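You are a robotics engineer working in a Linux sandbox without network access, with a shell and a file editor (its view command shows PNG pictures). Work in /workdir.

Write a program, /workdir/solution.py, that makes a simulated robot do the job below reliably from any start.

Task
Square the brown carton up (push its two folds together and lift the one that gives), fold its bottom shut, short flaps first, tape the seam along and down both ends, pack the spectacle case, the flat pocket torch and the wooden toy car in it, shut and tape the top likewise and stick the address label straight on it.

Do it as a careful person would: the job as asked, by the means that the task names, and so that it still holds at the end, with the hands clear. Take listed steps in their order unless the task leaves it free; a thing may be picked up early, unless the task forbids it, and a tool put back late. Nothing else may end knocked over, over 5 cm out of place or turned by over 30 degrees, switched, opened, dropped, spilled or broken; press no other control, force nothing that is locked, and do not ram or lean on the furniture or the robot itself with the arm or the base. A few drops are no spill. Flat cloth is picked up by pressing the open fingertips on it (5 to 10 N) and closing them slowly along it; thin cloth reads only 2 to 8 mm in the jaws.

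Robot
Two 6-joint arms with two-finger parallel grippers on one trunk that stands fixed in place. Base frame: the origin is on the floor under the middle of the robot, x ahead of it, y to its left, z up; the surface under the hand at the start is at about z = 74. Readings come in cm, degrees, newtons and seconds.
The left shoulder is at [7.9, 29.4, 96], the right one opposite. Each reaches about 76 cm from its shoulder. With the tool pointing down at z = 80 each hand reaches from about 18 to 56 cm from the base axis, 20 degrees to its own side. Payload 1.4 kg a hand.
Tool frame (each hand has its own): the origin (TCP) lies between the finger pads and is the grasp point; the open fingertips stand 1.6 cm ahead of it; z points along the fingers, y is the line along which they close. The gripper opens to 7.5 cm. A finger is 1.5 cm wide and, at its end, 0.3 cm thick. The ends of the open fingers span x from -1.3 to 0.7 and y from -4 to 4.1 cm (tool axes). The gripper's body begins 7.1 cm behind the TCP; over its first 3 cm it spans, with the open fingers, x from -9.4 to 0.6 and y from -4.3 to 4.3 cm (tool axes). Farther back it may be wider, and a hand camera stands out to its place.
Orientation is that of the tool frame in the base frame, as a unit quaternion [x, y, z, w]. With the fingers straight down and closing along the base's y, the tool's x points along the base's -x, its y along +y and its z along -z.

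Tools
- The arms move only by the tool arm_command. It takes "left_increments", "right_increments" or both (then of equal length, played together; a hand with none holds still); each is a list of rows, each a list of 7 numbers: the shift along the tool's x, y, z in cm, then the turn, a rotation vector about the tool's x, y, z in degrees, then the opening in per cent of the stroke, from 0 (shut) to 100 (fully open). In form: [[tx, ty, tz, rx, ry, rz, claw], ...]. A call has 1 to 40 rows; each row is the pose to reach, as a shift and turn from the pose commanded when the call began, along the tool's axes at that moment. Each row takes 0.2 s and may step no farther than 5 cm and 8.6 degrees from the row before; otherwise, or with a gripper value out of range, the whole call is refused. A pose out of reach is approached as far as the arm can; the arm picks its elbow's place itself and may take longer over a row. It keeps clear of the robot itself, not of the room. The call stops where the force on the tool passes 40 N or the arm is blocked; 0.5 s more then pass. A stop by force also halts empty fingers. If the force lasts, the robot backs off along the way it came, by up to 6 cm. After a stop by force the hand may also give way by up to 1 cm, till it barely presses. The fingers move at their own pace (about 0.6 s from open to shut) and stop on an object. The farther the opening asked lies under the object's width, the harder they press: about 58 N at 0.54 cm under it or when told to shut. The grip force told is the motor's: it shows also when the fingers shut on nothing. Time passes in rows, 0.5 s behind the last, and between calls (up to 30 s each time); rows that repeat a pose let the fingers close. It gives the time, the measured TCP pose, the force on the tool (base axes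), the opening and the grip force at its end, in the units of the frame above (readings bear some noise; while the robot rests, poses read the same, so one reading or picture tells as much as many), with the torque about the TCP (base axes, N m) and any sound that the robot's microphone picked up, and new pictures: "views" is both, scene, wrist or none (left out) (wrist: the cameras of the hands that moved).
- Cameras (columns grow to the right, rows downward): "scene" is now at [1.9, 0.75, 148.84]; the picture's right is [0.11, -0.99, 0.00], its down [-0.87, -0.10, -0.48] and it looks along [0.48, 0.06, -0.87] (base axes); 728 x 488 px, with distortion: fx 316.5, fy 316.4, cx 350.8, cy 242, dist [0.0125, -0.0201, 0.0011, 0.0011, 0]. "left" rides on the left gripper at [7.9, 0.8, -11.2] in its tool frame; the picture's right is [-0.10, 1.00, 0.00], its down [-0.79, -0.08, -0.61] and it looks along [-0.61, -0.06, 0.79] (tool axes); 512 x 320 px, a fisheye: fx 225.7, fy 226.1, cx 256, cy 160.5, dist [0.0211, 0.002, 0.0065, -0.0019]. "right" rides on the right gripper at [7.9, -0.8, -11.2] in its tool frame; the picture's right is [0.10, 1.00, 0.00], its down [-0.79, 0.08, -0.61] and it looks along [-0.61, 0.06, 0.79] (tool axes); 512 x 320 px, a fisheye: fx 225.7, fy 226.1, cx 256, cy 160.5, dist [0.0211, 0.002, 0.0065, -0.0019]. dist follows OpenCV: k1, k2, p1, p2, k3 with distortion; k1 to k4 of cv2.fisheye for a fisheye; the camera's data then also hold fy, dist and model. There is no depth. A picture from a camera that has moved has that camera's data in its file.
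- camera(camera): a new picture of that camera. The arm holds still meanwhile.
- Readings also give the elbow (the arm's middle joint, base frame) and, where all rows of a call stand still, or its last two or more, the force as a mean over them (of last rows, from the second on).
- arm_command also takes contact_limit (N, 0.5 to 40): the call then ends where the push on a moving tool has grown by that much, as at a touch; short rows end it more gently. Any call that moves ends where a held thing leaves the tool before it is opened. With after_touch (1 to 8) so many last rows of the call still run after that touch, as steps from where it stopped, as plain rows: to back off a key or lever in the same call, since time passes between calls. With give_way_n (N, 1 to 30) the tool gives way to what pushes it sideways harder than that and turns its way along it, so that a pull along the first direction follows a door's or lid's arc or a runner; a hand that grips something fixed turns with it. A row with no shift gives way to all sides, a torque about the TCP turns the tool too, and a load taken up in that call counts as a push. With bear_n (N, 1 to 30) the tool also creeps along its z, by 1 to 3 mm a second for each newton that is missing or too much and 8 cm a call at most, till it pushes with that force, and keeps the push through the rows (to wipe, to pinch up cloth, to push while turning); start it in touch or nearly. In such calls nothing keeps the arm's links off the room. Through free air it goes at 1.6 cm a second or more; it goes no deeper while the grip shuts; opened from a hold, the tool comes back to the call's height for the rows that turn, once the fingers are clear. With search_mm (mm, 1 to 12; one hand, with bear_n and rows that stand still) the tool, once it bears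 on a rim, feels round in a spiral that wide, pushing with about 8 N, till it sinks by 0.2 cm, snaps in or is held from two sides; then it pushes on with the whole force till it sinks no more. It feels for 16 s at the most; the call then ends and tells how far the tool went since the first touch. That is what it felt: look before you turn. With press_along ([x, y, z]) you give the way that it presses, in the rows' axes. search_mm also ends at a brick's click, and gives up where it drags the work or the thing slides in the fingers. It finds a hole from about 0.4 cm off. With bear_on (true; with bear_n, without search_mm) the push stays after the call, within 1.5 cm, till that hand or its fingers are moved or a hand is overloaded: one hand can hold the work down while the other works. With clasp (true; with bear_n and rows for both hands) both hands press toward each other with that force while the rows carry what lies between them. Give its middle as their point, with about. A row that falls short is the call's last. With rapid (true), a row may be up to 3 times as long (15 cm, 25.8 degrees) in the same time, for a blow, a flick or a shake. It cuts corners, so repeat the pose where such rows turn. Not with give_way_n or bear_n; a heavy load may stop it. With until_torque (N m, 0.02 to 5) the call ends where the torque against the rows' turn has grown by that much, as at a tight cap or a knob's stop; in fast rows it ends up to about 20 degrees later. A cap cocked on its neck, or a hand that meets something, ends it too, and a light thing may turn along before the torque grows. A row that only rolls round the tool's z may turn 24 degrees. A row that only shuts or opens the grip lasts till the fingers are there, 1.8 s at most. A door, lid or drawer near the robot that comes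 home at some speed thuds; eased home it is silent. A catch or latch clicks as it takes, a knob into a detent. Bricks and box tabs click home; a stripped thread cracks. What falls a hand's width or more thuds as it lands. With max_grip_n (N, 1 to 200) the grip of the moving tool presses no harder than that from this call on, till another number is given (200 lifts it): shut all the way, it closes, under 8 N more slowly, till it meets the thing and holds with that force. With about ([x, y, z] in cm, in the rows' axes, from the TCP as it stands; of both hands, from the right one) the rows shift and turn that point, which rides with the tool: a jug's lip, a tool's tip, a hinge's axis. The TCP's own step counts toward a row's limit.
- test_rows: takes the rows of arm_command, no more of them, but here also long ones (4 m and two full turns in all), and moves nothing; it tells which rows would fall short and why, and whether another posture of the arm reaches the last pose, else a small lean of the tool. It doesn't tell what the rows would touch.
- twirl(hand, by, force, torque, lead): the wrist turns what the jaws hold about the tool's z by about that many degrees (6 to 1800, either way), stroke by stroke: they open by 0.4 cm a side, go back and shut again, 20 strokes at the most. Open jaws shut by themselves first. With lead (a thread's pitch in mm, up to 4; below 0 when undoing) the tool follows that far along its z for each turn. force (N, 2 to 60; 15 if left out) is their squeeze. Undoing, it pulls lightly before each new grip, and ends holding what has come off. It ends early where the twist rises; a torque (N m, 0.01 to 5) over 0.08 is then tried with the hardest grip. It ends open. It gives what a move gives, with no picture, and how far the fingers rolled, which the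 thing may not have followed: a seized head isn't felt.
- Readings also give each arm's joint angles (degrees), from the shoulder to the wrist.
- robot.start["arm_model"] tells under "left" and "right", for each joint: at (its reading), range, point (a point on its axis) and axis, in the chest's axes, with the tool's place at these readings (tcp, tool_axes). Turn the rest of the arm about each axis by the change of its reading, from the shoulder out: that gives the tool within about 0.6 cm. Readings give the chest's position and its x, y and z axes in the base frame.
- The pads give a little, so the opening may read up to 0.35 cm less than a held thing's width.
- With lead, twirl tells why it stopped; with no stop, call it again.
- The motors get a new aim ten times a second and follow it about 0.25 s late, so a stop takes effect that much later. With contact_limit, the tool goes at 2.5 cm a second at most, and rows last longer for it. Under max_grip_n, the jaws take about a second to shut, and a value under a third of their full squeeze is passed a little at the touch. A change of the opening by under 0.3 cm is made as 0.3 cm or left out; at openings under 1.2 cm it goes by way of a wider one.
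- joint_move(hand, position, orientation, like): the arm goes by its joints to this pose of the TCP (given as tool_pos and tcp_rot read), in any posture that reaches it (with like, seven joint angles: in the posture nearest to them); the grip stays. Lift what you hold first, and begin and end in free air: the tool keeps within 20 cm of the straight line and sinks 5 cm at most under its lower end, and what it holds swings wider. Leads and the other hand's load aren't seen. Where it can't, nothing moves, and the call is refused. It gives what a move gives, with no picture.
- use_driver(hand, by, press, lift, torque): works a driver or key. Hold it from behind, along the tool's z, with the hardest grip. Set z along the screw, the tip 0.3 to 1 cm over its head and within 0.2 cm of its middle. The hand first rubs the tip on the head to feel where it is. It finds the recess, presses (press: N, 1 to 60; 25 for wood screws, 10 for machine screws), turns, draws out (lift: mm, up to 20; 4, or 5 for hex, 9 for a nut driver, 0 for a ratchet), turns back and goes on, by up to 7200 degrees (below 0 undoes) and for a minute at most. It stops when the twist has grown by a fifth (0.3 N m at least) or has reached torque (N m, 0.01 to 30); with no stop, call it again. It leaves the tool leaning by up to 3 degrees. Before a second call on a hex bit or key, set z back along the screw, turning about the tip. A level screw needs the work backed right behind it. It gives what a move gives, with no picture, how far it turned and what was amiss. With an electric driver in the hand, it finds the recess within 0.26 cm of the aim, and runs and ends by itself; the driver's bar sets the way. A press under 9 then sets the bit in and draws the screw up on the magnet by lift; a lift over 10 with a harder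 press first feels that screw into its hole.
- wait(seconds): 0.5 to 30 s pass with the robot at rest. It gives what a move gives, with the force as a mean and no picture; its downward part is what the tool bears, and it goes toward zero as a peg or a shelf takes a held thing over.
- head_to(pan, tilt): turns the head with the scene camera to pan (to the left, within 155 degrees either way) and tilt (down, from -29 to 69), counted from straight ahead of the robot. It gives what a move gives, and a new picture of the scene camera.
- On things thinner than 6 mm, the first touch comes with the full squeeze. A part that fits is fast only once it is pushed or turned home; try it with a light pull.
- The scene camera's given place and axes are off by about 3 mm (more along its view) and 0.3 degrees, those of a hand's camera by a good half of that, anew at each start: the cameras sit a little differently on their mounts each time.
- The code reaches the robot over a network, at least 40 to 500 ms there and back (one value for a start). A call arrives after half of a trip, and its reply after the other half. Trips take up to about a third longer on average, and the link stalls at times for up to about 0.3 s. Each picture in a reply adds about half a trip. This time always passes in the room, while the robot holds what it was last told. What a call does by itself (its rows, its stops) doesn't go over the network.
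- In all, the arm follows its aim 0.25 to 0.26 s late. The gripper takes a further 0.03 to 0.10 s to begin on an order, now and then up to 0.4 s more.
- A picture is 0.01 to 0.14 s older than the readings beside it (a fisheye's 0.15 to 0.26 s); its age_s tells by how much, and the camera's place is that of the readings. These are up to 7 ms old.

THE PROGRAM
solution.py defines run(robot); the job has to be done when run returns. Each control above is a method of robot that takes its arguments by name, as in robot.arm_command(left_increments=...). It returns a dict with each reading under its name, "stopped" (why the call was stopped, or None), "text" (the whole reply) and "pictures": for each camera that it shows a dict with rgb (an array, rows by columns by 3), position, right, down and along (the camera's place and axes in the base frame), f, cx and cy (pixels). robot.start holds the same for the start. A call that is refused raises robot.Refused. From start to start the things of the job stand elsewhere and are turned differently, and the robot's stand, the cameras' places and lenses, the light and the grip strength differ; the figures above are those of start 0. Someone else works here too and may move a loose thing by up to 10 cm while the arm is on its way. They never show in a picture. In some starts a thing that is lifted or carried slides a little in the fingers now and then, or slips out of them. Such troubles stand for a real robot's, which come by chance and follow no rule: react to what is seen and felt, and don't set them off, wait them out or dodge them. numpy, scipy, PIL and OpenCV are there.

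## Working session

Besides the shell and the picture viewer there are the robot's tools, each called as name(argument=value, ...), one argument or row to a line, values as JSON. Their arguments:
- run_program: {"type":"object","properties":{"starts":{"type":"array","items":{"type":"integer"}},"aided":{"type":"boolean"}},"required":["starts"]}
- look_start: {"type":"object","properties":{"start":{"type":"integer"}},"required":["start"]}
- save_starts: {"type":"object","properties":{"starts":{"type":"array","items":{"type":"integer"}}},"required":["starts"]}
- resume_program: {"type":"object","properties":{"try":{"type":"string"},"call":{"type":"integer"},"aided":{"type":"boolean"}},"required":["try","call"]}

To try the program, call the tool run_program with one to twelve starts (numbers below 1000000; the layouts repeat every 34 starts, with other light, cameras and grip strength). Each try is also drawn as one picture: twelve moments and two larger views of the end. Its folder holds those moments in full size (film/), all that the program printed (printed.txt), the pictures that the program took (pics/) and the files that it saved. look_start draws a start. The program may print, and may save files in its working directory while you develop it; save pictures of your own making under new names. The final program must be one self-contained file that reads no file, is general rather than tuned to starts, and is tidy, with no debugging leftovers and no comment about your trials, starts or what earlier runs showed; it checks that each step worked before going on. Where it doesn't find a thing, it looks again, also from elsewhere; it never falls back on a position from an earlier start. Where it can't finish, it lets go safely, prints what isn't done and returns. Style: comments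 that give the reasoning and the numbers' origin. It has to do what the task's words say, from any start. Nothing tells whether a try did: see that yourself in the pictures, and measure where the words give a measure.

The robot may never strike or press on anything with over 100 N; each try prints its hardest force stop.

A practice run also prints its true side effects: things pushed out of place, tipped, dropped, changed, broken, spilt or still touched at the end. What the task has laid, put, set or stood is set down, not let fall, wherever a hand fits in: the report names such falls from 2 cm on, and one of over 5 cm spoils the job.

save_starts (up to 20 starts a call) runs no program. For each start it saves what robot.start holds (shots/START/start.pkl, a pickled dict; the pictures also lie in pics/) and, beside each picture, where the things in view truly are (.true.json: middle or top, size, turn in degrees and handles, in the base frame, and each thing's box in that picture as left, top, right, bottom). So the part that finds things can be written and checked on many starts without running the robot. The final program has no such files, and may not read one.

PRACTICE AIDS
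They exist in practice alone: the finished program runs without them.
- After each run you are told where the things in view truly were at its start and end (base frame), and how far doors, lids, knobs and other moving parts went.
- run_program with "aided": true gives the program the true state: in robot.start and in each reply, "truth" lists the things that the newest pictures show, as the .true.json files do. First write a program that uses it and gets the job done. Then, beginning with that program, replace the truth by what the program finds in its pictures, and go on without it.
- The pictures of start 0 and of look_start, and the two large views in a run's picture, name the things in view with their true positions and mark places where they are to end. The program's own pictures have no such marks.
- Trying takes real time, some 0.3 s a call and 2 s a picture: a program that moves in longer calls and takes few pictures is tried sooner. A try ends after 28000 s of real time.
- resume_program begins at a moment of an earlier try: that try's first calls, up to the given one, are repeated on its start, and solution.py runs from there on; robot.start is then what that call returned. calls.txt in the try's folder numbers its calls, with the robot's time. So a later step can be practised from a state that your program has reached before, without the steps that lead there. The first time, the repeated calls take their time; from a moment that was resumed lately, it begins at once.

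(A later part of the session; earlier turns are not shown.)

run_program(
  starts=[39,43,46,55,56,57,58,59,60,61,62,63],
  aided=true,
)

```text
start 39: the program ran to its end; ended at 613 s after 360 calls; force stops 0; side effects: none; picture: runs/081_start39/film.png
truly, at the start (base frame, cm): spectacle case middle [55.2, 6.1, 75.7], turned -89.0 degrees; brown carton inside top [47.4, -16.9, 82.3], turned -87.0 degrees; flat pocket torch middle [75.2, -2.9, 75.5], turned 169.0 degrees; wooden toy car middle [41.9, 2.9, 75.9], turned 164.0 degrees; address label middle [73.0, 8.7, 81.5], turned -92.0 degrees; brown carton left bottom flap middle [42.9, -14.2, 74.8], turned to 0.0 degrees (shut 90.0, open 0.0); brown carton front bottom flap middle [42.7, -17.2, 74.2], turned to 0.0 degrees (shut 90.0, open 0.0); brown carton back bottom flap middle [43.7, -33.2, 75.1], turned to 0.0 degrees (shut 90.0, open 0.0); brown carton left wall middle [51.6, -13.7, 74.8], turned to 2.0 degrees (shut 90.0, open 0.0); brown carton back wall middle [52.8, -32.6, 75.1], turned to 178.0 degrees (shut 90.0, open 0.0); brown carton left top flap middle [60.4, -13.1, 74.8], turned to 0.0 degrees (shut 90.0, open 0.0)
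truly, at the end (base frame, cm): brown carton middle [51.8, -13.9, 74.2], turned -83.0 degrees; spectacle case middle [56.5, 8.2, 75.7], turned -29.0 degrees; wooden toy car middle [40.2, 4.2, 75.9], turned -144.0 degrees
truly, parts that move: brown carton left bottom flap turns from 90 (shut) to 0 (open) degrees: 0 at the start, 0 to 0 on the way, 0 at the end; brown carton front bottom flap turns from 90 (shut) to 0 (open) degrees: 0 at the start, 0 to 0 on the way, 0 at the end; brown carton back bottom flap turns from 90 (shut) to 0 (open) degrees: 0 at the start, 0 to 0.1 on the way, 0.1 at the end; brown carton left wall turns from 90 (shut) to 0 (open) degrees: 2 at the start, 2 to 103 on the way, 45.9 at the end; brown carton back wall turns from 90 (shut) to 0 (open) degrees: 178 at the start, 77 to 178 on the way, 134.1 at the end; brown carton left top flap turns from 90 (shut) to 0 (open) degrees: 0 at the start, 0 to 0 on the way, 0 at the end; brown carton front top flap turns from 90 (shut) to 0 (open) degrees: 0 at the start, 0 to 0.3 on the way, 0.3 at the end; brown carton back top flap turns from 90 (shut) to 0 (open) degrees: 0 at the start, 0 to 0.1 on the way, 0.1 at the end

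start 43: the program ran to its end; ended at 378 s after 169 calls; force stops 0; side effects: none; picture: runs/081_start43/film.png
truly, at the start (base frame, cm): brown carton middle [34.7, -10.1, 74.2], turned -88.0 degrees; spectacle case middle [27.8, 28.4, 75.7], turned 161.0 degrees; brown carton inside top [30.3, -10.3, 82.3], turned -88.0 degrees; flat pocket torch middle [48.2, 21.3, 75.5], turned 55.0 degrees; wooden toy car middle [35.1, 13.2, 75.9], turned -26.0 degrees; address label middle [59.4, 11.4, 81.5], turned -82.0 degrees; brown carton left bottom flap middle [25.9, -7.4, 74.8], turned to 0.0 degrees (shut 90.0, open 0.0); brown carton left wall middle [34.6, -7.1, 74.8], turned to 2.0 degrees (shut 90.0, open 0.0); brown carton front bottom flap middle [25.6, -10.4, 74.2], turned to 0.0 degrees (shut 90.0, open 0.0); brown carton back bottom flap middle [26.2, -26.4, 75.1], turned to 0.0 degrees (shut 90.0, open 0.0); brown carton left top flap middle [43.4, -6.8, 74.8], turned to 0.0 degrees (shut 90.0, open 0.0); brown carton back wall middle [35.3, -26.1, 75.1], turned to 178.0 degrees (shut 90.0, open 0.0); brown carton front top flap middle [43.9, -9.8, 74.2], turned to 0.0 degrees (shut 90.0, open 0.0); brown carton back top flap middle [44.4, -25.8, 75.1], turned to 0.0 degrees (shut 90.0, open 0.0); label feeder middle [62.0, 11.8, 77.7], turned -82.0 degrees; carton leaflet middle [70.1, -21.1, 87.3], turned -97.0 degrees
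truly, at the end (base frame, cm): spectacle case middle [24.9, 26.9, 75.7], turned -121.0 degrees; flat pocket torch middle [51.9, 27.5, 75.5], turned -60.0 degrees; wooden toy car middle [35.1, 13.2, 75.9], turned -26.0 degrees; address label middle [61.3, 11.7, 82.8], turned -82.0 degrees
truly, parts that move: brown carton left bottom flap turns from 90 (shut) to 0 (open) degrees: 0 at the start, -0.3 to 0.1 on the way, -0.3 at the end; brown carton left wall turns from 90 (shut) to 0 (open) degrees: 2 at the start, 2 to 3.6 on the way, 2 at the end; brown carton front bottom flap turns from 90 (shut) to 0 (open) degrees: 0 at the start, 0 to 0.5 on the way, 0.5 at the end; brown carton back bottom flap turns from 90 (shut) to 0 (open) degrees: 0 at the start, -0.1 to 0.1 on the way, -0.1 at the end; brown carton left top flap turns from 90 (shut) to 0 (open) degrees: 0 at the start, -1.4 to 0 on the way, -1.4 at the end; brown carton back wall turns from 90 (shut) to 0 (open) degrees: 178 at the start, 176.4 to 178 on the way, 178 at the end; brown carton front top flap turns from 90 (shut) to 0 (open) degrees: 0 at the start, 0 to 1.9 on the way, 1.9 at the end; brown carton back top flap turns from 90 (shut) to 0 (open) degrees: 0 at the start, -0.1 to 0.1 on the way, -0.1 at the end

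start 46: the program ran to its end; ended at 95 s after 40 calls; force stops 0; side effects: none; picture: runs/081_start46/film.png
truly, at the start (base frame, cm): brown carton middle [34.3, -13.2, 74.2], turned -73.0 degrees; spectacle case middle [32.4, 22.1, 75.7], turned 146.0 degrees; brown carton inside top [30.0, -14.4, 82.3], turned -73.0 degrees; flat pocket torch middle [46.6, 5.8, 75.5], turned 14.0 degrees; wooden toy car middle [46.5, 17.5, 75.9], turned 98.0 degrees; address label middle [61.7, 6.5, 81.5], turned -76.0 degrees; brown carton back wall middle [38.9, -28.5, 75.1], turned to 178.0 degrees (shut 90.0, open 0.0); brown carton left wall middle [33.4, -10.3, 74.8], turned to 2.0 degrees (shut 90.0, open 0.0); brown carton back bottom flap middle [30.1, -31.1, 75.1], turned to 0.0 degrees (shut 90.0, open 0.0); brown carton front bottom flap middle [25.6, -15.8, 74.2], turned to 0.0 degrees (shut 90.0, open 0.0); brown carton left bottom flap middle [25.1, -12.8, 74.8], turned to 0.0 degrees (shut 90.0, open 0.0); brown carton back top flap middle [47.6, -25.8, 75.1], turned to 0.0 degrees (shut 90.0, open 0.0); brown carton front top flap middle [43.1, -10.5, 74.2], turned to 0.0 degrees (shut 90.0, open 0.0); brown carton left top flap middle [41.8, -7.8, 74.8], turned to 0.0 degrees (shut 90.0, open 0.0); carton leaflet middle [63.9, -29.6, 87.3], turned -89.0 degrees; label feeder middle [64.2, 7.1, 77.7], turned -76.0 degrees
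truly, at the end (base frame, cm): brown carton middle [34.3, -13.2, 74.2], turned -73.0 degrees; spectacle case middle [32.4, 22.1, 75.7], turned 146.0 degrees; flat pocket torch middle [57.5, 23.8, 75.5], turned 3.0 degrees; wooden toy car middle [45.9, 23.9, 75.9], turned -177.0 degrees; address label middle [61.7, 6.5, 81.5], turned -76.0 degrees; brown carton right bottom flap middle [31.4, -33.9, 74.5], turned to -0.0 degrees (shut 90.0, open 0.0); brown carton back bottom flap middle [30.1, -31.1, 75.1], turned to 0.0 degrees (shut 90.0, open 0.0); blue tape gun middle [38.8, -63.7, 76.9], turned -7.0 degrees
truly, parts that move: brown carton back wall turns from 90 (shut) to 0 (open) degrees: 178 at the start, 178 to 178 on the way, 178 at the end; brown carton left wall turns from 90 (shut) to 0 (open) degrees: 2 at the start, 2 to 2 on the way, 2 at the end; brown carton back bottom flap turns from 90 (shut) to 0 (open) degrees: 0 at the start, 0 to 0 on the way, 0 at the end; brown carton front bottom flap turns from 90 (shut) to 0 (open) degrees: 0 at the start, 0 to 0 on the way, 0 at the end; brown carton left bottom flap turns from 90 (shut) to 0 (open) degrees: 0 at the start, 0 to 0 on the way, 0 at the end; brown carton back top flap turns from 90 (shut) to 0 (open) degrees: 0 at the start, 0 to 0 on the way, 0 at the end; brown carton front top flap turns from 90 (shut) to 0 (open) degrees: 0 at the start, 0 to 0 on the way, 0 at the end; brown carton left top flap turns from 90 (shut) to 0 (open) degrees: 0 at the start, 0 to 0 on the way, 0 at the end

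start 55: the program ran to its end; ended at 1380 s after 672 calls; force stops 0; side effects: none; picture: runs/081_start55/film.png
truly, at the start (base frame, cm): spectacle case middle [28.2, 22.8, 75.7], turned -72.0 degrees; brown carton inside top [42.9, -10.4, 82.3], turned -129.0 degrees; flat pocket torch middle [40.8, 9.3, 75.5], turned -150.0 degrees; wooden toy car middle [39.9, 26.8, 75.9], turned -158.0 degrees; address label middle [56.1, 20.5, 81.5], turned -95.0 degrees; brown carton back bottom flap middle [29.1, -19.8, 75.1], turned to 0.0 degrees (shut 90.0, open 0.0); brown carton front bottom flap middle [39.3, -7.4, 74.2], turned to 0.0 degrees (shut 90.0, open 0.0); brown carton right bottom flap middle [27.5, -22.4, 74.5], turned to -0.0 degrees (shut 90.0, open 0.0); brown carton left bottom flap middle [41.5, -5.4, 74.8], turned to 0.0 degrees (shut 90.0, open 0.0); brown carton back wall middle [36.2, -25.6, 75.1], turned to 178.0 degrees (shut 90.0, open 0.0); brown carton left wall middle [48.2, -10.9, 74.8], turned to 2.0 degrees (shut 90.0, open 0.0); label feeder middle [58.6, 20.2, 77.7], turned -95.0 degrees; brown carton back top flap middle [43.2, -31.4, 75.1], turned to 0.0 degrees (shut 90.0, open 0.0); brown carton front top flap middle [53.4, -19.0, 74.2], turned to 0.0 degrees (shut 90.0, open 0.0); brown carton left top flap middle [55.0, -16.5, 74.8], turned to 0.0 degrees (shut 90.0, open 0.0)
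truly, at the end (base frame, cm): wooden toy car middle [47.2, -16.0, 76.4], turned -53.0 degrees; address label middle [46.4, -16.0, 84.5], turned -141.0 degrees; blue tape gun middle [41.0, -53.9, 76.9], turned 18.0 degrees
truly, parts that move: brown carton back bottom flap turns from 90 (shut) to 0 (open) degrees: 0 at the start, -13.3 to 90.3 on the way, 89.9 at the end; brown carton front bottom flap turns from 90 (shut) to 0 (open) degrees: 0 at the start, -38.7 to 90.3 on the way, 89.9 at the end; brown carton right bottom flap turns from 90 (shut) to 0 (open) degrees: -0 at the start, -0 to 114.8 on the way, 89.7 at the end; brown carton left bottom flap turns from 90 (shut) to 0 (open) degrees: 0 at the start, -0.5 to 90 on the way, 89.7 at the end; brown carton back wall turns from 90 (shut) to 0 (open) degrees: 178 at the start, 45 to 178 on the way, 89.6 at the end; brown carton left wall turns from 90 (shut) to 0 (open) degrees: 2 at the start, 2 to 135 on the way, 90.4 at the end; brown carton back top flap turns from 90 (shut) to 0 (open) degrees: 0 at the start, -37.6 to 90.3 on the way, 90.2 at the end; brown carton front top flap turns from 90 (shut) to 0 (open) degrees: 0 at the start, -37 to 90 on the way, 89.8 at the end

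start 56: the program ran to its end; ended at 2642 s after 1400 calls; force stops 0; side effects: none; picture: runs/081_start56/film.png
truly, at the start (base frame, cm): brown carton middle [35.2, -26.7, 74.2], turned -87.0 degrees; spectacle case middle [49.2, 10.9, 75.7], turned 88.0 degrees; brown carton inside top [30.7, -27.0, 82.3], turned -87.0 degrees; flat pocket torch middle [44.0, -3.9, 75.5], turned -33.0 degrees; wooden toy car middle [30.1, 5.4, 75.9], turned 115.0 degrees; address label middle [60.7, -11.5, 81.5], turned -64.0 degrees; brown carton back wall middle [36.1, -42.7, 75.1], turned to 178.0 degrees (shut 90.0, open 0.0); brown carton back bottom flap middle [27.0, -43.2, 75.1], turned to 0.0 degrees (shut 90.0, open 0.0); brown carton back top flap middle [45.2, -42.1, 75.1], turned to 0.0 degrees (shut 90.0, open 0.0); brown carton left wall middle [35.0, -23.7, 74.8], turned to 2.0 degrees (shut 90.0, open 0.0); brown carton front bottom flap middle [26.1, -27.3, 74.2], turned to 0.0 degrees (shut 90.0, open 0.0); brown carton front top flap middle [44.3, -26.2, 74.2], turned to 0.0 degrees (shut 90.0, open 0.0); brown carton left bottom flap middle [26.3, -24.2, 74.8], turned to 0.0 degrees (shut 90.0, open 0.0); brown carton left top flap middle [43.7, -23.2, 74.8], turned to 0.0 degrees (shut 90.0, open 0.0); blue tape gun middle [51.4, -67.5, 76.9], turned 18.0 degrees; label feeder middle [63.0, -10.3, 77.7], turned -64.0 degrees
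truly, at the end (base frame, cm): brown carton middle [39.7, -33.3, 79.2], turned -66.0 degrees; spectacle case middle [29.6, -37.8, 76.4], turned -66.0 degrees; flat pocket torch middle [28.7, -38.4, 79.6], turned 113.0 degrees; wooden toy car middle [36.4, -36.0, 76.4], turned -68.0 degrees; address label middle [35.6, -34.6, 84.5], turned -154.0 degrees; brown carton back top flap middle [28.6, -38.5, 84.3], turned to 90.3 degrees (shut 90.0, open 0.0); brown carton back wall middle [24.9, -40.2, 79.2], turned to 91.2 degrees (shut 90.0, open 0.0); brown carton right top flap middle [35.1, -43.3, 83.9], turned to 90.0 degrees (shut 90.0, open 0.0); brown carton left top flap middle [29.5, -30.2, 83.9], turned to 90.0 degrees (shut 90.0, open 0.0); brown carton right wall middle [36.8, -47.0, 79.2], turned to 88.8 degrees (shut 90.0, open 0.0); brown carton front top flap middle [36.0, -34.9, 84.3], turned to 90.1 degrees (shut 90.0, open 0.0); brown carton left wall middle [27.7, -26.5, 79.2], turned to 88.8 degrees (shut 90.0, open 0.0); brown carton left bottom flap middle [29.5, -30.2, 74.5], turned to 89.7 degrees (shut 90.0, open 0.0); brown carton front bottom flap middle [36.0, -34.9, 74.2], turned to 90.0 degrees (shut 90.0, open 0.0)
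truly, parts that move: brown carton back wall turns from 90 (shut) to 0 (open) degrees: 178 at the start, 45 to 178 on the way, 91.2 at the end; brown carton back bottom flap turns from 90 (shut) to 0 (open) degrees: 0 at the start, -14.5 to 90.3 on the way, 90 at the end; brown carton back top flap turns from 90 (shut) to 0 (open) degrees: 0 at the start, -55.1 to 90.3 on the way, 90.3 at the end; brown carton left wall turns from 90 (shut) to 0 (open) degrees: 2 at the start, 2 to 135 on the way, 88.8 at the end; brown carton front bottom flap turns from 90 (shut) to 0 (open) degrees: 0 at the start, -38.7 to 90.3 on the way, 90 at the end; brown carton front top flap turns from 90 (shut) to 0 (open) degrees: 0 at the start, -38.6 to 90.3 on the way, 90.1 at the end; brown carton left bottom flap turns from 90 (shut) to 0 (open) degrees: 0 at the start, -1.8 to 92.9 on the way, 89.7 at the end; brown carton left top flap turns from 90 (shut) to 0 (open) degrees: 0 at the start, -1.8 to 93.8 on the way, 90 at the end

start 57: the program ran to its end; ended at 1532 s after 706 calls; force stops 0; side effects: none; picture: runs/081_start57/film.png
truly, at the start (base frame, cm): brown carton middle [39.7, -27.8, 74.2], turned -85.0 degrees; spectacle case middle [59.0, 21.7, 75.7], turned -54.0 degrees; brown carton inside top [35.2, -28.2, 82.3], turned -85.0 degrees; flat pocket torch middle [46.6, -4.3, 75.5], turned 73.0 degrees; wooden toy car middle [50.8, 8.7, 75.9], turned -3.0 degrees; address label middle [63.7, -2.4, 81.5], turned -104.0 degrees; brown carton left bottom flap middle [30.7, -25.6, 74.8], turned to 0.0 degrees (shut 90.0, open 0.0); brown carton front bottom flap middle [30.6, -28.6, 74.2], turned to 0.0 degrees (shut 90.0, open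 0.0); brown carton left wall middle [39.4, -24.8, 74.8], turned to 2.0 degrees (shut 90.0, open 0.0); brown carton left top flap middle [48.1, -24.1, 74.8], turned to 0.0 degrees (shut 90.0, open 0.0); brown carton front top flap middle [48.8, -27.1, 74.2], turned to 0.0 degrees (shut 90.0, open 0.0); brown carton back bottom flap middle [31.9, -44.5, 75.1], turned to 0.0 degrees (shut 90.0, open 0.0); brown carton back wall middle [41.0, -43.8, 75.1], turned to 178.0 degrees (shut 90.0, open 0.0); brown carton back top flap middle [50.1, -43.0, 75.1], turned to 0.0 degrees (shut 90.0, open 0.0)
truly, at the end (base frame, cm): brown carton middle [48.5, -13.1, 79.2], turned -40.0 degrees; brown carton inside top [43.2, -19.3, 74.8], turned -40.0 degrees; wooden toy car middle [46.6, -16.6, 76.4], turned -37.0 degrees; address label middle [45.3, -16.4, 84.5], turned -132.0 degrees
truly, parts that move: brown carton left bottom flap turns from 90 (shut) to 0 (open) degrees: 0 at the start, -2.5 to 91.7 on the way, 89.7 at the end; brown carton front bottom flap turns from 90 (shut) to 0 (open) degrees: 0 at the start, -35.3 to 90.3 on the way, 90 at the end; brown carton left wall turns from 90 (shut) to 0 (open) degrees: 2 at the start, 2 to 130.4 on the way, 88.8 at the end; brown carton left top flap turns from 90 (shut) to 0 (open) degrees: 0 at the start, -2.2 to 91.8 on the way, 90 at the end; brown carton front top flap turns from 90 (shut) to 0 (open) degrees: 0 at the start, -38.3 to 90.3 on the way, 90.1 at the end; brown carton back bottom flap turns from 90 (shut) to 0 (open) degrees: 0 at the start, -13 to 90.3 on the way, 89.9 at the end; brown carton back wall turns from 90 (shut) to 0 (open) degrees: 178 at the start, 49.6 to 178 on the way, 91.2 at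 the end; brown carton back top flap turns from 90 (shut) to 0 (open) degrees: 0 at the start, -40 to 90.3 on the way, 90.3 at the end

start 58: the program ran to its end; ended at 1622 s after 754 calls; force stops 0; side effects: none; picture: runs/081_start58/film.png
truly, at the start (base frame, cm): spectacle case middle [55.7, 23.6, 75.7], turned -130.0 degrees; brown carton inside top [47.5, -17.0, 82.3], turned -90.0 degrees; flat pocket torch middle [56.4, 1.4, 75.5], turned -152.0 degrees; wooden toy car middle [37.8, 12.6, 75.9], turned 51.0 degrees; address label middle [71.5, 8.0, 81.5], turned -90.0 degrees; brown carton front bottom flap middle [42.9, -17.0, 74.2], turned to 0.0 degrees (shut 90.0, open 0.0); brown carton left bottom flap middle [43.3, -14.0, 74.8], turned to 0.0 degrees (shut 90.0, open 0.0); brown carton back bottom flap middle [42.9, -33.0, 75.1], turned to 0.0 degrees (shut 90.0, open 0.0); brown carton left wall middle [52.0, -14.0, 74.8], turned to 2.0 degrees (shut 90.0, open 0.0); brown carton back wall middle [52.0, -33.0, 75.1], turned to 178.0 degrees (shut 90.0, open 0.0); brown carton left top flap middle [60.7, -14.0, 74.8], turned to 0.0 degrees (shut 90.0, open 0.0); brown carton front top flap middle [61.1, -17.0, 74.2], turned to 0.0 degrees (shut 90.0, open 0.0); brown carton back top flap middle [61.1, -33.0, 75.1], turned to 0.0 degrees (shut 90.0, open 0.0)
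truly, at the end (base frame, cm): brown carton middle [52.6, -13.3, 79.2], turned -48.0 degrees; wooden toy car middle [49.8, -16.6, 76.4], turned -48.0 degrees; address label middle [48.7, -15.5, 84.5], turned -138.0 degrees
truly, parts that move: brown carton front bottom flap turns from 90 (shut) to 0 (open) degrees: 0 at the start, -38 to 90.3 on the way, 90 at the end; brown carton left bottom flap turns from 90 (shut) to 0 (open) degrees: 0 at the start, -4.6 to 92.2 on the way, 89.7 at the end; brown carton back bottom flap turns from 90 (shut) to 0 (open) degrees: 0 at the start, -15.2 to 90.3 on the way, 90 at the end; brown carton left wall turns from 90 (shut) to 0 (open) degrees: 2 at the start, 2 to 135 on the way, 90 at the end; brown carton back wall turns from 90 (shut) to 0 (open) degrees: 178 at the start, 45 to 178 on the way, 90 at the end; brown carton left top flap turns from 90 (shut) to 0 (open) degrees: 0 at the start, -3.9 to 90 on the way, 90 at the end; brown carton front top flap turns from 90 (shut) to 0 (open) degrees: 0 at the start, -38.2 to 90.3 on the way, 90 at the end; brown carton back top flap turns from 90 (shut) to 0 (open) degrees: 0 at the start, -37 to 90.3 on the way, 90.3 at the end

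start 59: the program ran to its end; ended at 1566 s after 771 calls; force stops 0; side effects: none; picture: runs/081_start59/film.png
truly, at the start (base frame, cm): brown carton middle [31.8, -29.7, 74.2], turned -73.0 degrees; spectacle case middle [37.9, 12.5, 75.7], turned -37.0 degrees; brown carton inside top [27.6, -30.9, 82.3], turned -73.0 degrees; flat pocket torch middle [44.1, -4.4, 75.5], turned 131.0 degrees; wooden toy car middle [31.7, -7.2, 75.9], turned -13.0 degrees; address label middle [58.1, 4.1, 81.5], turned -108.0 degrees; brown carton left wall middle [31.0, -26.8, 74.8], turned to 2.0 degrees (shut 90.0, open 0.0); brown carton left bottom flap middle [22.6, -29.3, 74.8], turned to 0.0 degrees (shut 90.0, open 0.0); brown carton left top flap middle [39.4, -24.3, 74.8], turned to 0.0 degrees (shut 90.0, open 0.0); brown carton front bottom flap middle [23.1, -32.3, 74.2], turned to 0.0 degrees (shut 90.0, open 0.0); brown carton front top flap middle [40.6, -27.1, 74.2], turned to 0.0 degrees (shut 90.0, open 0.0); brown carton back wall middle [36.4, -45.0, 75.1], turned to 178.0 degrees (shut 90.0, open 0.0); brown carton back bottom flap middle [27.6, -47.6, 75.1], turned to 0.0 degrees (shut 90.0, open 0.0); brown carton back top flap middle [45.1, -42.4, 75.1], turned to 0.0 degrees (shut 90.0, open 0.0); carton leaflet middle [68.3, -37.3, 87.3], turned -107.0 degrees
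truly, at the end (base frame, cm): wooden toy car middle [46.1, -16.7, 76.4], turned 141.0 degrees; address label middle [44.7, -16.4, 84.5], turned -130.0 degrees
truly, parts that move: brown carton left wall turns from 90 (shut) to 0 (open) degrees: 2 at the start, 2 to 135 on the way, 88.8 at the end; brown carton left bottom flap turns from 90 (shut) to 0 (open) degrees: 0 at the start, 0 to 103.4 on the way, 89.7 at the end; brown carton left top flap turns from 90 (shut) to 0 (open) degrees: 0 at the start, -1.2 to 90.5 on the way, 89.9 at the end; brown carton front bottom flap turns from 90 (shut) to 0 (open) degrees: 0 at the start, -38.3 to 90.3 on the way, 90 at the end; brown carton front top flap turns from 90 (shut) to 0 (open) degrees: 0 at the start, -37.5 to 90.3 on the way, 90.1 at the end; brown carton back wall turns from 90 (shut) to 0 (open) degrees: 178 at the start, 45 to 178 on the way, 91.2 at the end; brown carton back bottom flap turns from 90 (shut) to 0 (open) degrees: 0 at the start, -13.8 to 90.3 on the way, 90 at the end; brown carton back top flap turns from 90 (shut) to 0 (open) degrees: 0 at the start, -38.4 to 90.3 on the way, 90.2 at the end

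start 60: the program ran to its end; ended at 1626 s after 689 calls; force stops 0; side effects: none; picture: runs/081_start60/film.png
truly, at the start (base frame, cm): brown carton middle [45.1, -23.8, 74.2], turned -75.0 degrees; spectacle case middle [56.2, 11.9, 75.7], turned -25.0 degrees; brown carton inside top [40.8, -25.0, 82.3], turned -75.0 degrees; flat pocket torch middle [50.0, -3.0, 75.5], turned -111.0 degrees; wooden toy car middle [38.2, -1.5, 75.9], turned 149.0 degrees; address label middle [65.9, -4.5, 81.5], turned -96.0 degrees; brown carton left bottom flap middle [35.8, -23.2, 74.8], turned to 0.0 degrees (shut 90.0, open 0.0); brown carton front bottom flap middle [36.2, -26.2, 74.2], turned to 0.0 degrees (shut 90.0, open 0.0); brown carton left wall middle [44.3, -20.9, 74.8], turned to 2.0 degrees (shut 90.0, open 0.0); brown carton back bottom flap middle [40.4, -41.7, 75.1], turned to 0.0 degrees (shut 90.0, open 0.0); brown carton back wall middle [49.2, -39.3, 75.1], turned to 178.0 degrees (shut 90.0, open 0.0); brown carton left top flap middle [52.7, -18.7, 74.8], turned to 0.0 degrees (shut 90.0, open 0.0); brown carton front top flap middle [53.9, -21.5, 74.2], turned to 0.0 degrees (shut 90.0, open 0.0); brown carton back top flap middle [58.0, -36.9, 75.1], turned to 0.0 degrees (shut 90.0, open 0.0)
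truly, at the end (base frame, cm): brown carton middle [49.9, -13.8, 79.2], turned -50.0 degrees; brown carton inside top [43.6, -19.1, 74.8], turned -50.0 degrees; flat pocket torch middle [40.2, -21.8, 79.6], turned 129.0 degrees; wooden toy car middle [46.6, -17.4, 76.4], turned -50.0 degrees; address label middle [46.9, -17.0, 84.5], turned -139.0 degrees
truly, parts that move: brown carton left bottom flap turns from 90 (shut) to 0 (open) degrees: 0 at the start, -0.3 to 93.6 on the way, 89.7 at the end; brown carton front bottom flap turns from 90 (shut) to 0 (open) degrees: 0 at the start, -37.2 to 90.3 on the way, 90 at the end; brown carton left wall turns from 90 (shut) to 0 (open) degrees: 2 at the start, 2 to 133.1 on the way, 89.6 at the end; brown carton back bottom flap turns from 90 (shut) to 0 (open) degrees: 0 at the start, -15.2 to 90.3 on the way, 90 at the end; brown carton back wall turns from 90 (shut) to 0 (open) degrees: 178 at the start, 46.9 to 178 on the way, 90.4 at the end; brown carton left top flap turns from 90 (shut) to 0 (open) degrees: 0 at the start, -1.5 to 93.6 on the way, 89.9 at the end; brown carton front top flap turns from 90 (shut) to 0 (open) degrees: 0 at the start, -39 to 90.3 on the way, 90.1 at the end; brown carton back top flap turns from 90 (shut) to 0 (open) degrees: 0 at the start, -35 to 90.3 on the way, 90.2 at the end

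start 61: the program ran to its end; ended at 1483 s after 683 calls; force stops 0; side effects: none; picture: runs/081_start61/film.png
truly, at the start (base frame, cm): brown carton middle [45.9, -16.0, 74.2], turned -84.0 degrees; spectacle case middle [41.8, 19.9, 75.7], turned -117.0 degrees; brown carton inside top [41.4, -16.5, 82.3], turned -84.0 degrees; flat pocket torch middle [47.4, 4.1, 75.5], turned -55.0 degrees; wooden toy car middle [63.0, 19.1, 75.9], turned -47.0 degrees; address label middle [67.2, 1.4, 81.5], turned -101.0 degrees; brown carton left bottom flap middle [36.8, -14.0, 74.8], turned to 0.0 degrees (shut 90.0, open 0.0); brown carton front bottom flap middle [36.8, -17.0, 74.2], turned to 0.0 degrees (shut 90.0, open 0.0); brown carton left wall middle [45.5, -13.0, 74.8], turned to 2.0 degrees (shut 90.0, open 0.0); brown carton back bottom flap middle [38.6, -32.9, 75.1], turned to 0.0 degrees (shut 90.0, open 0.0); brown carton left top flap middle [54.2, -12.0, 74.8], turned to 0.0 degrees (shut 90.0, open 0.0); brown carton front top flap middle [54.9, -15.0, 74.2], turned to 0.0 degrees (shut 90.0, open 0.0); brown carton back wall middle [47.7, -31.9, 75.1], turned to 178.0 degrees (shut 90.0, open 0.0); brown carton back top flap middle [56.7, -30.9, 75.1], turned to 0.0 degrees (shut 90.0, open 0.0)
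truly, at the end (base frame, cm): brown carton middle [50.1, -12.6, 79.2], turned -51.0 degrees; brown carton inside top [43.8, -17.8, 74.8], turned -51.0 degrees; wooden toy car middle [47.5, -16.4, 76.4], turned 131.0 degrees; address label middle [46.0, -15.5, 84.5], turned -141.0 degrees
truly, parts that move: brown carton left bottom flap turns from 90 (shut) to 0 (open) degrees: 0 at the start, -2.1 to 90 on the way, 89.7 at the end; brown carton front bottom flap turns from 90 (shut) to 0 (open) degrees: 0 at the start, -37.5 to 90.3 on the way, 90 at the end; brown carton left wall turns from 90 (shut) to 0 (open) degrees: 2 at the start, 2 to 135 on the way, 88.9 at the end; brown carton back bottom flap turns from 90 (shut) to 0 (open) degrees: 0 at the start, -15.8 to 90.3 on the way, 90 at the end; brown carton left top flap turns from 90 (shut) to 0 (open) degrees: 0 at the start, -2.2 to 90 on the way, 89.9 at the end; brown carton front top flap turns from 90 (shut) to 0 (open) degrees: 0 at the start, -33.9 to 90.3 on the way, 90.1 at the end; brown carton back wall turns from 90 (shut) to 0 (open) degrees: 178 at the start, 45 to 178 on the way, 91.1 at the end; brown carton back top flap turns from 90 (shut) to 0 (open) degrees: 0 at the start, -45.5 to 90.2 on the way, 90.2 at the end

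start 62: the program ran to its end; ended at 1544 s after 718 calls; force stops 0; side effects: none; picture: runs/081_start62/film.png
truly, at the start (base frame, cm): brown carton middle [36.5, -9.3, 74.2], turned -83.0 degrees; spectacle case middle [39.2, 27.3, 75.7], turned -150.0 degrees; brown carton inside top [32.1, -9.9, 82.3], turned -83.0 degrees; flat pocket torch middle [53.0, 23.1, 75.5], turned 75.0 degrees; wooden toy car middle [35.2, 10.7, 75.9], turned -112.0 degrees; address label middle [51.8, 7.6, 81.5], turned -79.0 degrees; brown carton left bottom flap middle [27.4, -7.4, 74.8], turned to 0.0 degrees (shut 90.0, open 0.0); brown carton front bottom flap middle [27.4, -10.5, 74.2], turned to 0.0 degrees (shut 90.0, open 0.0); brown carton left wall middle [36.1, -6.3, 74.8], turned to 2.0 degrees (shut 90.0, open 0.0); brown carton left top flap middle [44.8, -5.2, 74.8], turned to 0.0 degrees (shut 90.0, open 0.0); brown carton back bottom flap middle [29.5, -26.3, 75.1], turned to 0.0 degrees (shut 90.0, open 0.0); brown carton front top flap middle [45.6, -8.1, 74.2], turned to 0.0 degrees (shut 90.0, open 0.0); brown carton back wall middle [38.5, -25.2, 75.1], turned to 178.0 degrees (shut 90.0, open 0.0); label feeder middle [54.3, 8.0, 77.7], turned -79.0 degrees; brown carton back top flap middle [47.6, -24.0, 75.1], turned to 0.0 degrees (shut 90.0, open 0.0)
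truly, at the end (base frame, cm): wooden toy car middle [44.5, -15.1, 76.5], turned -42.0 degrees; address label middle [43.9, -16.9, 84.6], turned -136.0 degrees
truly, parts that move: brown carton left bottom flap turns from 90 (shut) to 0 (open) degrees: 0 at the start, 0 to 97.4 on the way, 89.7 at the end; brown carton front bottom flap turns from 90 (shut) to 0 (open) degrees: 0 at the start, -37.5 to 90.3 on the way, 89.5 at the end; brown carton left wall turns from 90 (shut) to 0 (open) degrees: 2 at the start, 2 to 131.3 on the way, 90.3 at the end; brown carton left top flap turns from 90 (shut) to 0 (open) degrees: 0 at the start, -1 to 90 on the way, 89.8 at the end; brown carton back bottom flap turns from 90 (shut) to 0 (open) degrees: 0 at the start, -11.9 to 89.7 on the way, 89.7 at the end; brown carton front top flap turns from 90 (shut) to 0 (open) degrees: 0 at the start, -29.7 to 89.4 on the way, 89.2 at the end; brown carton back wall turns from 90 (shut) to 0 (open) degrees: 178 at the start, 48.7 to 178 on the way, 89.7 at the end; brown carton back top flap turns from 90 (shut) to 0 (open) degrees: 0 at the start, -44.4 to 90.3 on the way, 90.1 at the end

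start 63: the program ran to its end; ended at 1363 s after 658 calls; force stops 0; side effects: lost label is still touched; picture: runs/081_start63/film.png
truly, at the start (base frame, cm): brown carton middle [42.5, -15.8, 74.2], turned -70.0 degrees; spectacle case middle [45.1, 26.8, 75.7], turned -104.0 degrees; brown carton inside top [38.3, -17.3, 82.3], turned -70.0 degrees; flat pocket torch middle [43.2, 4.8, 75.5], turned 172.0 degrees; wooden toy car middle [30.8, 10.3, 75.9], turned 170.0 degrees; address label middle [62.8, 15.0, 81.5], turned -63.0 degrees; brown carton left bottom flap middle [33.3, -15.9, 74.8], turned to 0.0 degrees (shut 90.0, open 0.0); brown carton front bottom flap middle [33.9, -18.9, 74.2], turned to 0.0 degrees (shut 90.0, open 0.0); brown carton left wall middle [41.5, -13.0, 74.8], turned to 2.0 degrees (shut 90.0, open 0.0); brown carton back bottom flap middle [39.3, -33.9, 75.1], turned to 0.0 degrees (shut 90.0, open 0.0); brown carton back wall middle [47.9, -30.8, 75.1], turned to 178.0 degrees (shut 90.0, open 0.0); brown carton left top flap middle [49.7, -10.0, 74.8], turned to 0.0 degrees (shut 90.0, open 0.0); brown carton front top flap middle [51.1, -12.7, 74.2], turned to 0.0 degrees (shut 90.0, open 0.0); brown carton back top flap middle [56.5, -27.7, 75.1], turned to 0.0 degrees (shut 90.0, open 0.0); blue tape gun middle [45.4, -55.1, 76.9], turned 29.0 degrees
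truly, at the end (base frame, cm): brown carton middle [48.0, -10.6, 79.2], turned -47.0 degrees; brown carton inside top [42.0, -16.1, 74.8], turned -47.0 degrees; flat pocket torch middle [37.5, -19.0, 79.6], turned -48.0 degrees; wooden toy car middle [44.0, -13.4, 76.4], turned 134.0 degrees; address label middle [9.7, 55.4, 96.6], turned -96.0 degrees
truly, parts that move: brown carton left bottom flap turns from 90 (shut) to 0 (open) degrees: 0 at the start, -1.5 to 90 on the way, 89.7 at the end; brown carton front bottom flap turns from 90 (shut) to 0 (open) degrees: 0 at the start, -37.4 to 90.3 on the way, 89.9 at the end; brown carton left wall turns from 90 (shut) to 0 (open) degrees: 2 at the start, 2 to 135 on the way, 89.7 at the end; brown carton back bottom flap turns from 90 (shut) to 0 (open) degrees: 0 at the start, -14.9 to 90.3 on the way, 89.9 at the end; brown carton back wall turns from 90 (shut) to 0 (open) degrees: 178 at the start, 45 to 178 on the way, 90.3 at the end; brown carton left top flap turns from 90 (shut) to 0 (open) degrees: 0 at the start, -3 to 98.2 on the way, 90 at the end; brown carton front top flap turns from 90 (shut) to 0 (open) degrees: 0 at the start, -30.9 to 90.3 on the way, 90.3 at the end; brown carton back top flap turns from 90 (shut) to 0 (open) degrees: 0 at the start, -46 to 90.3 on the way, 90.2 at the end
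```

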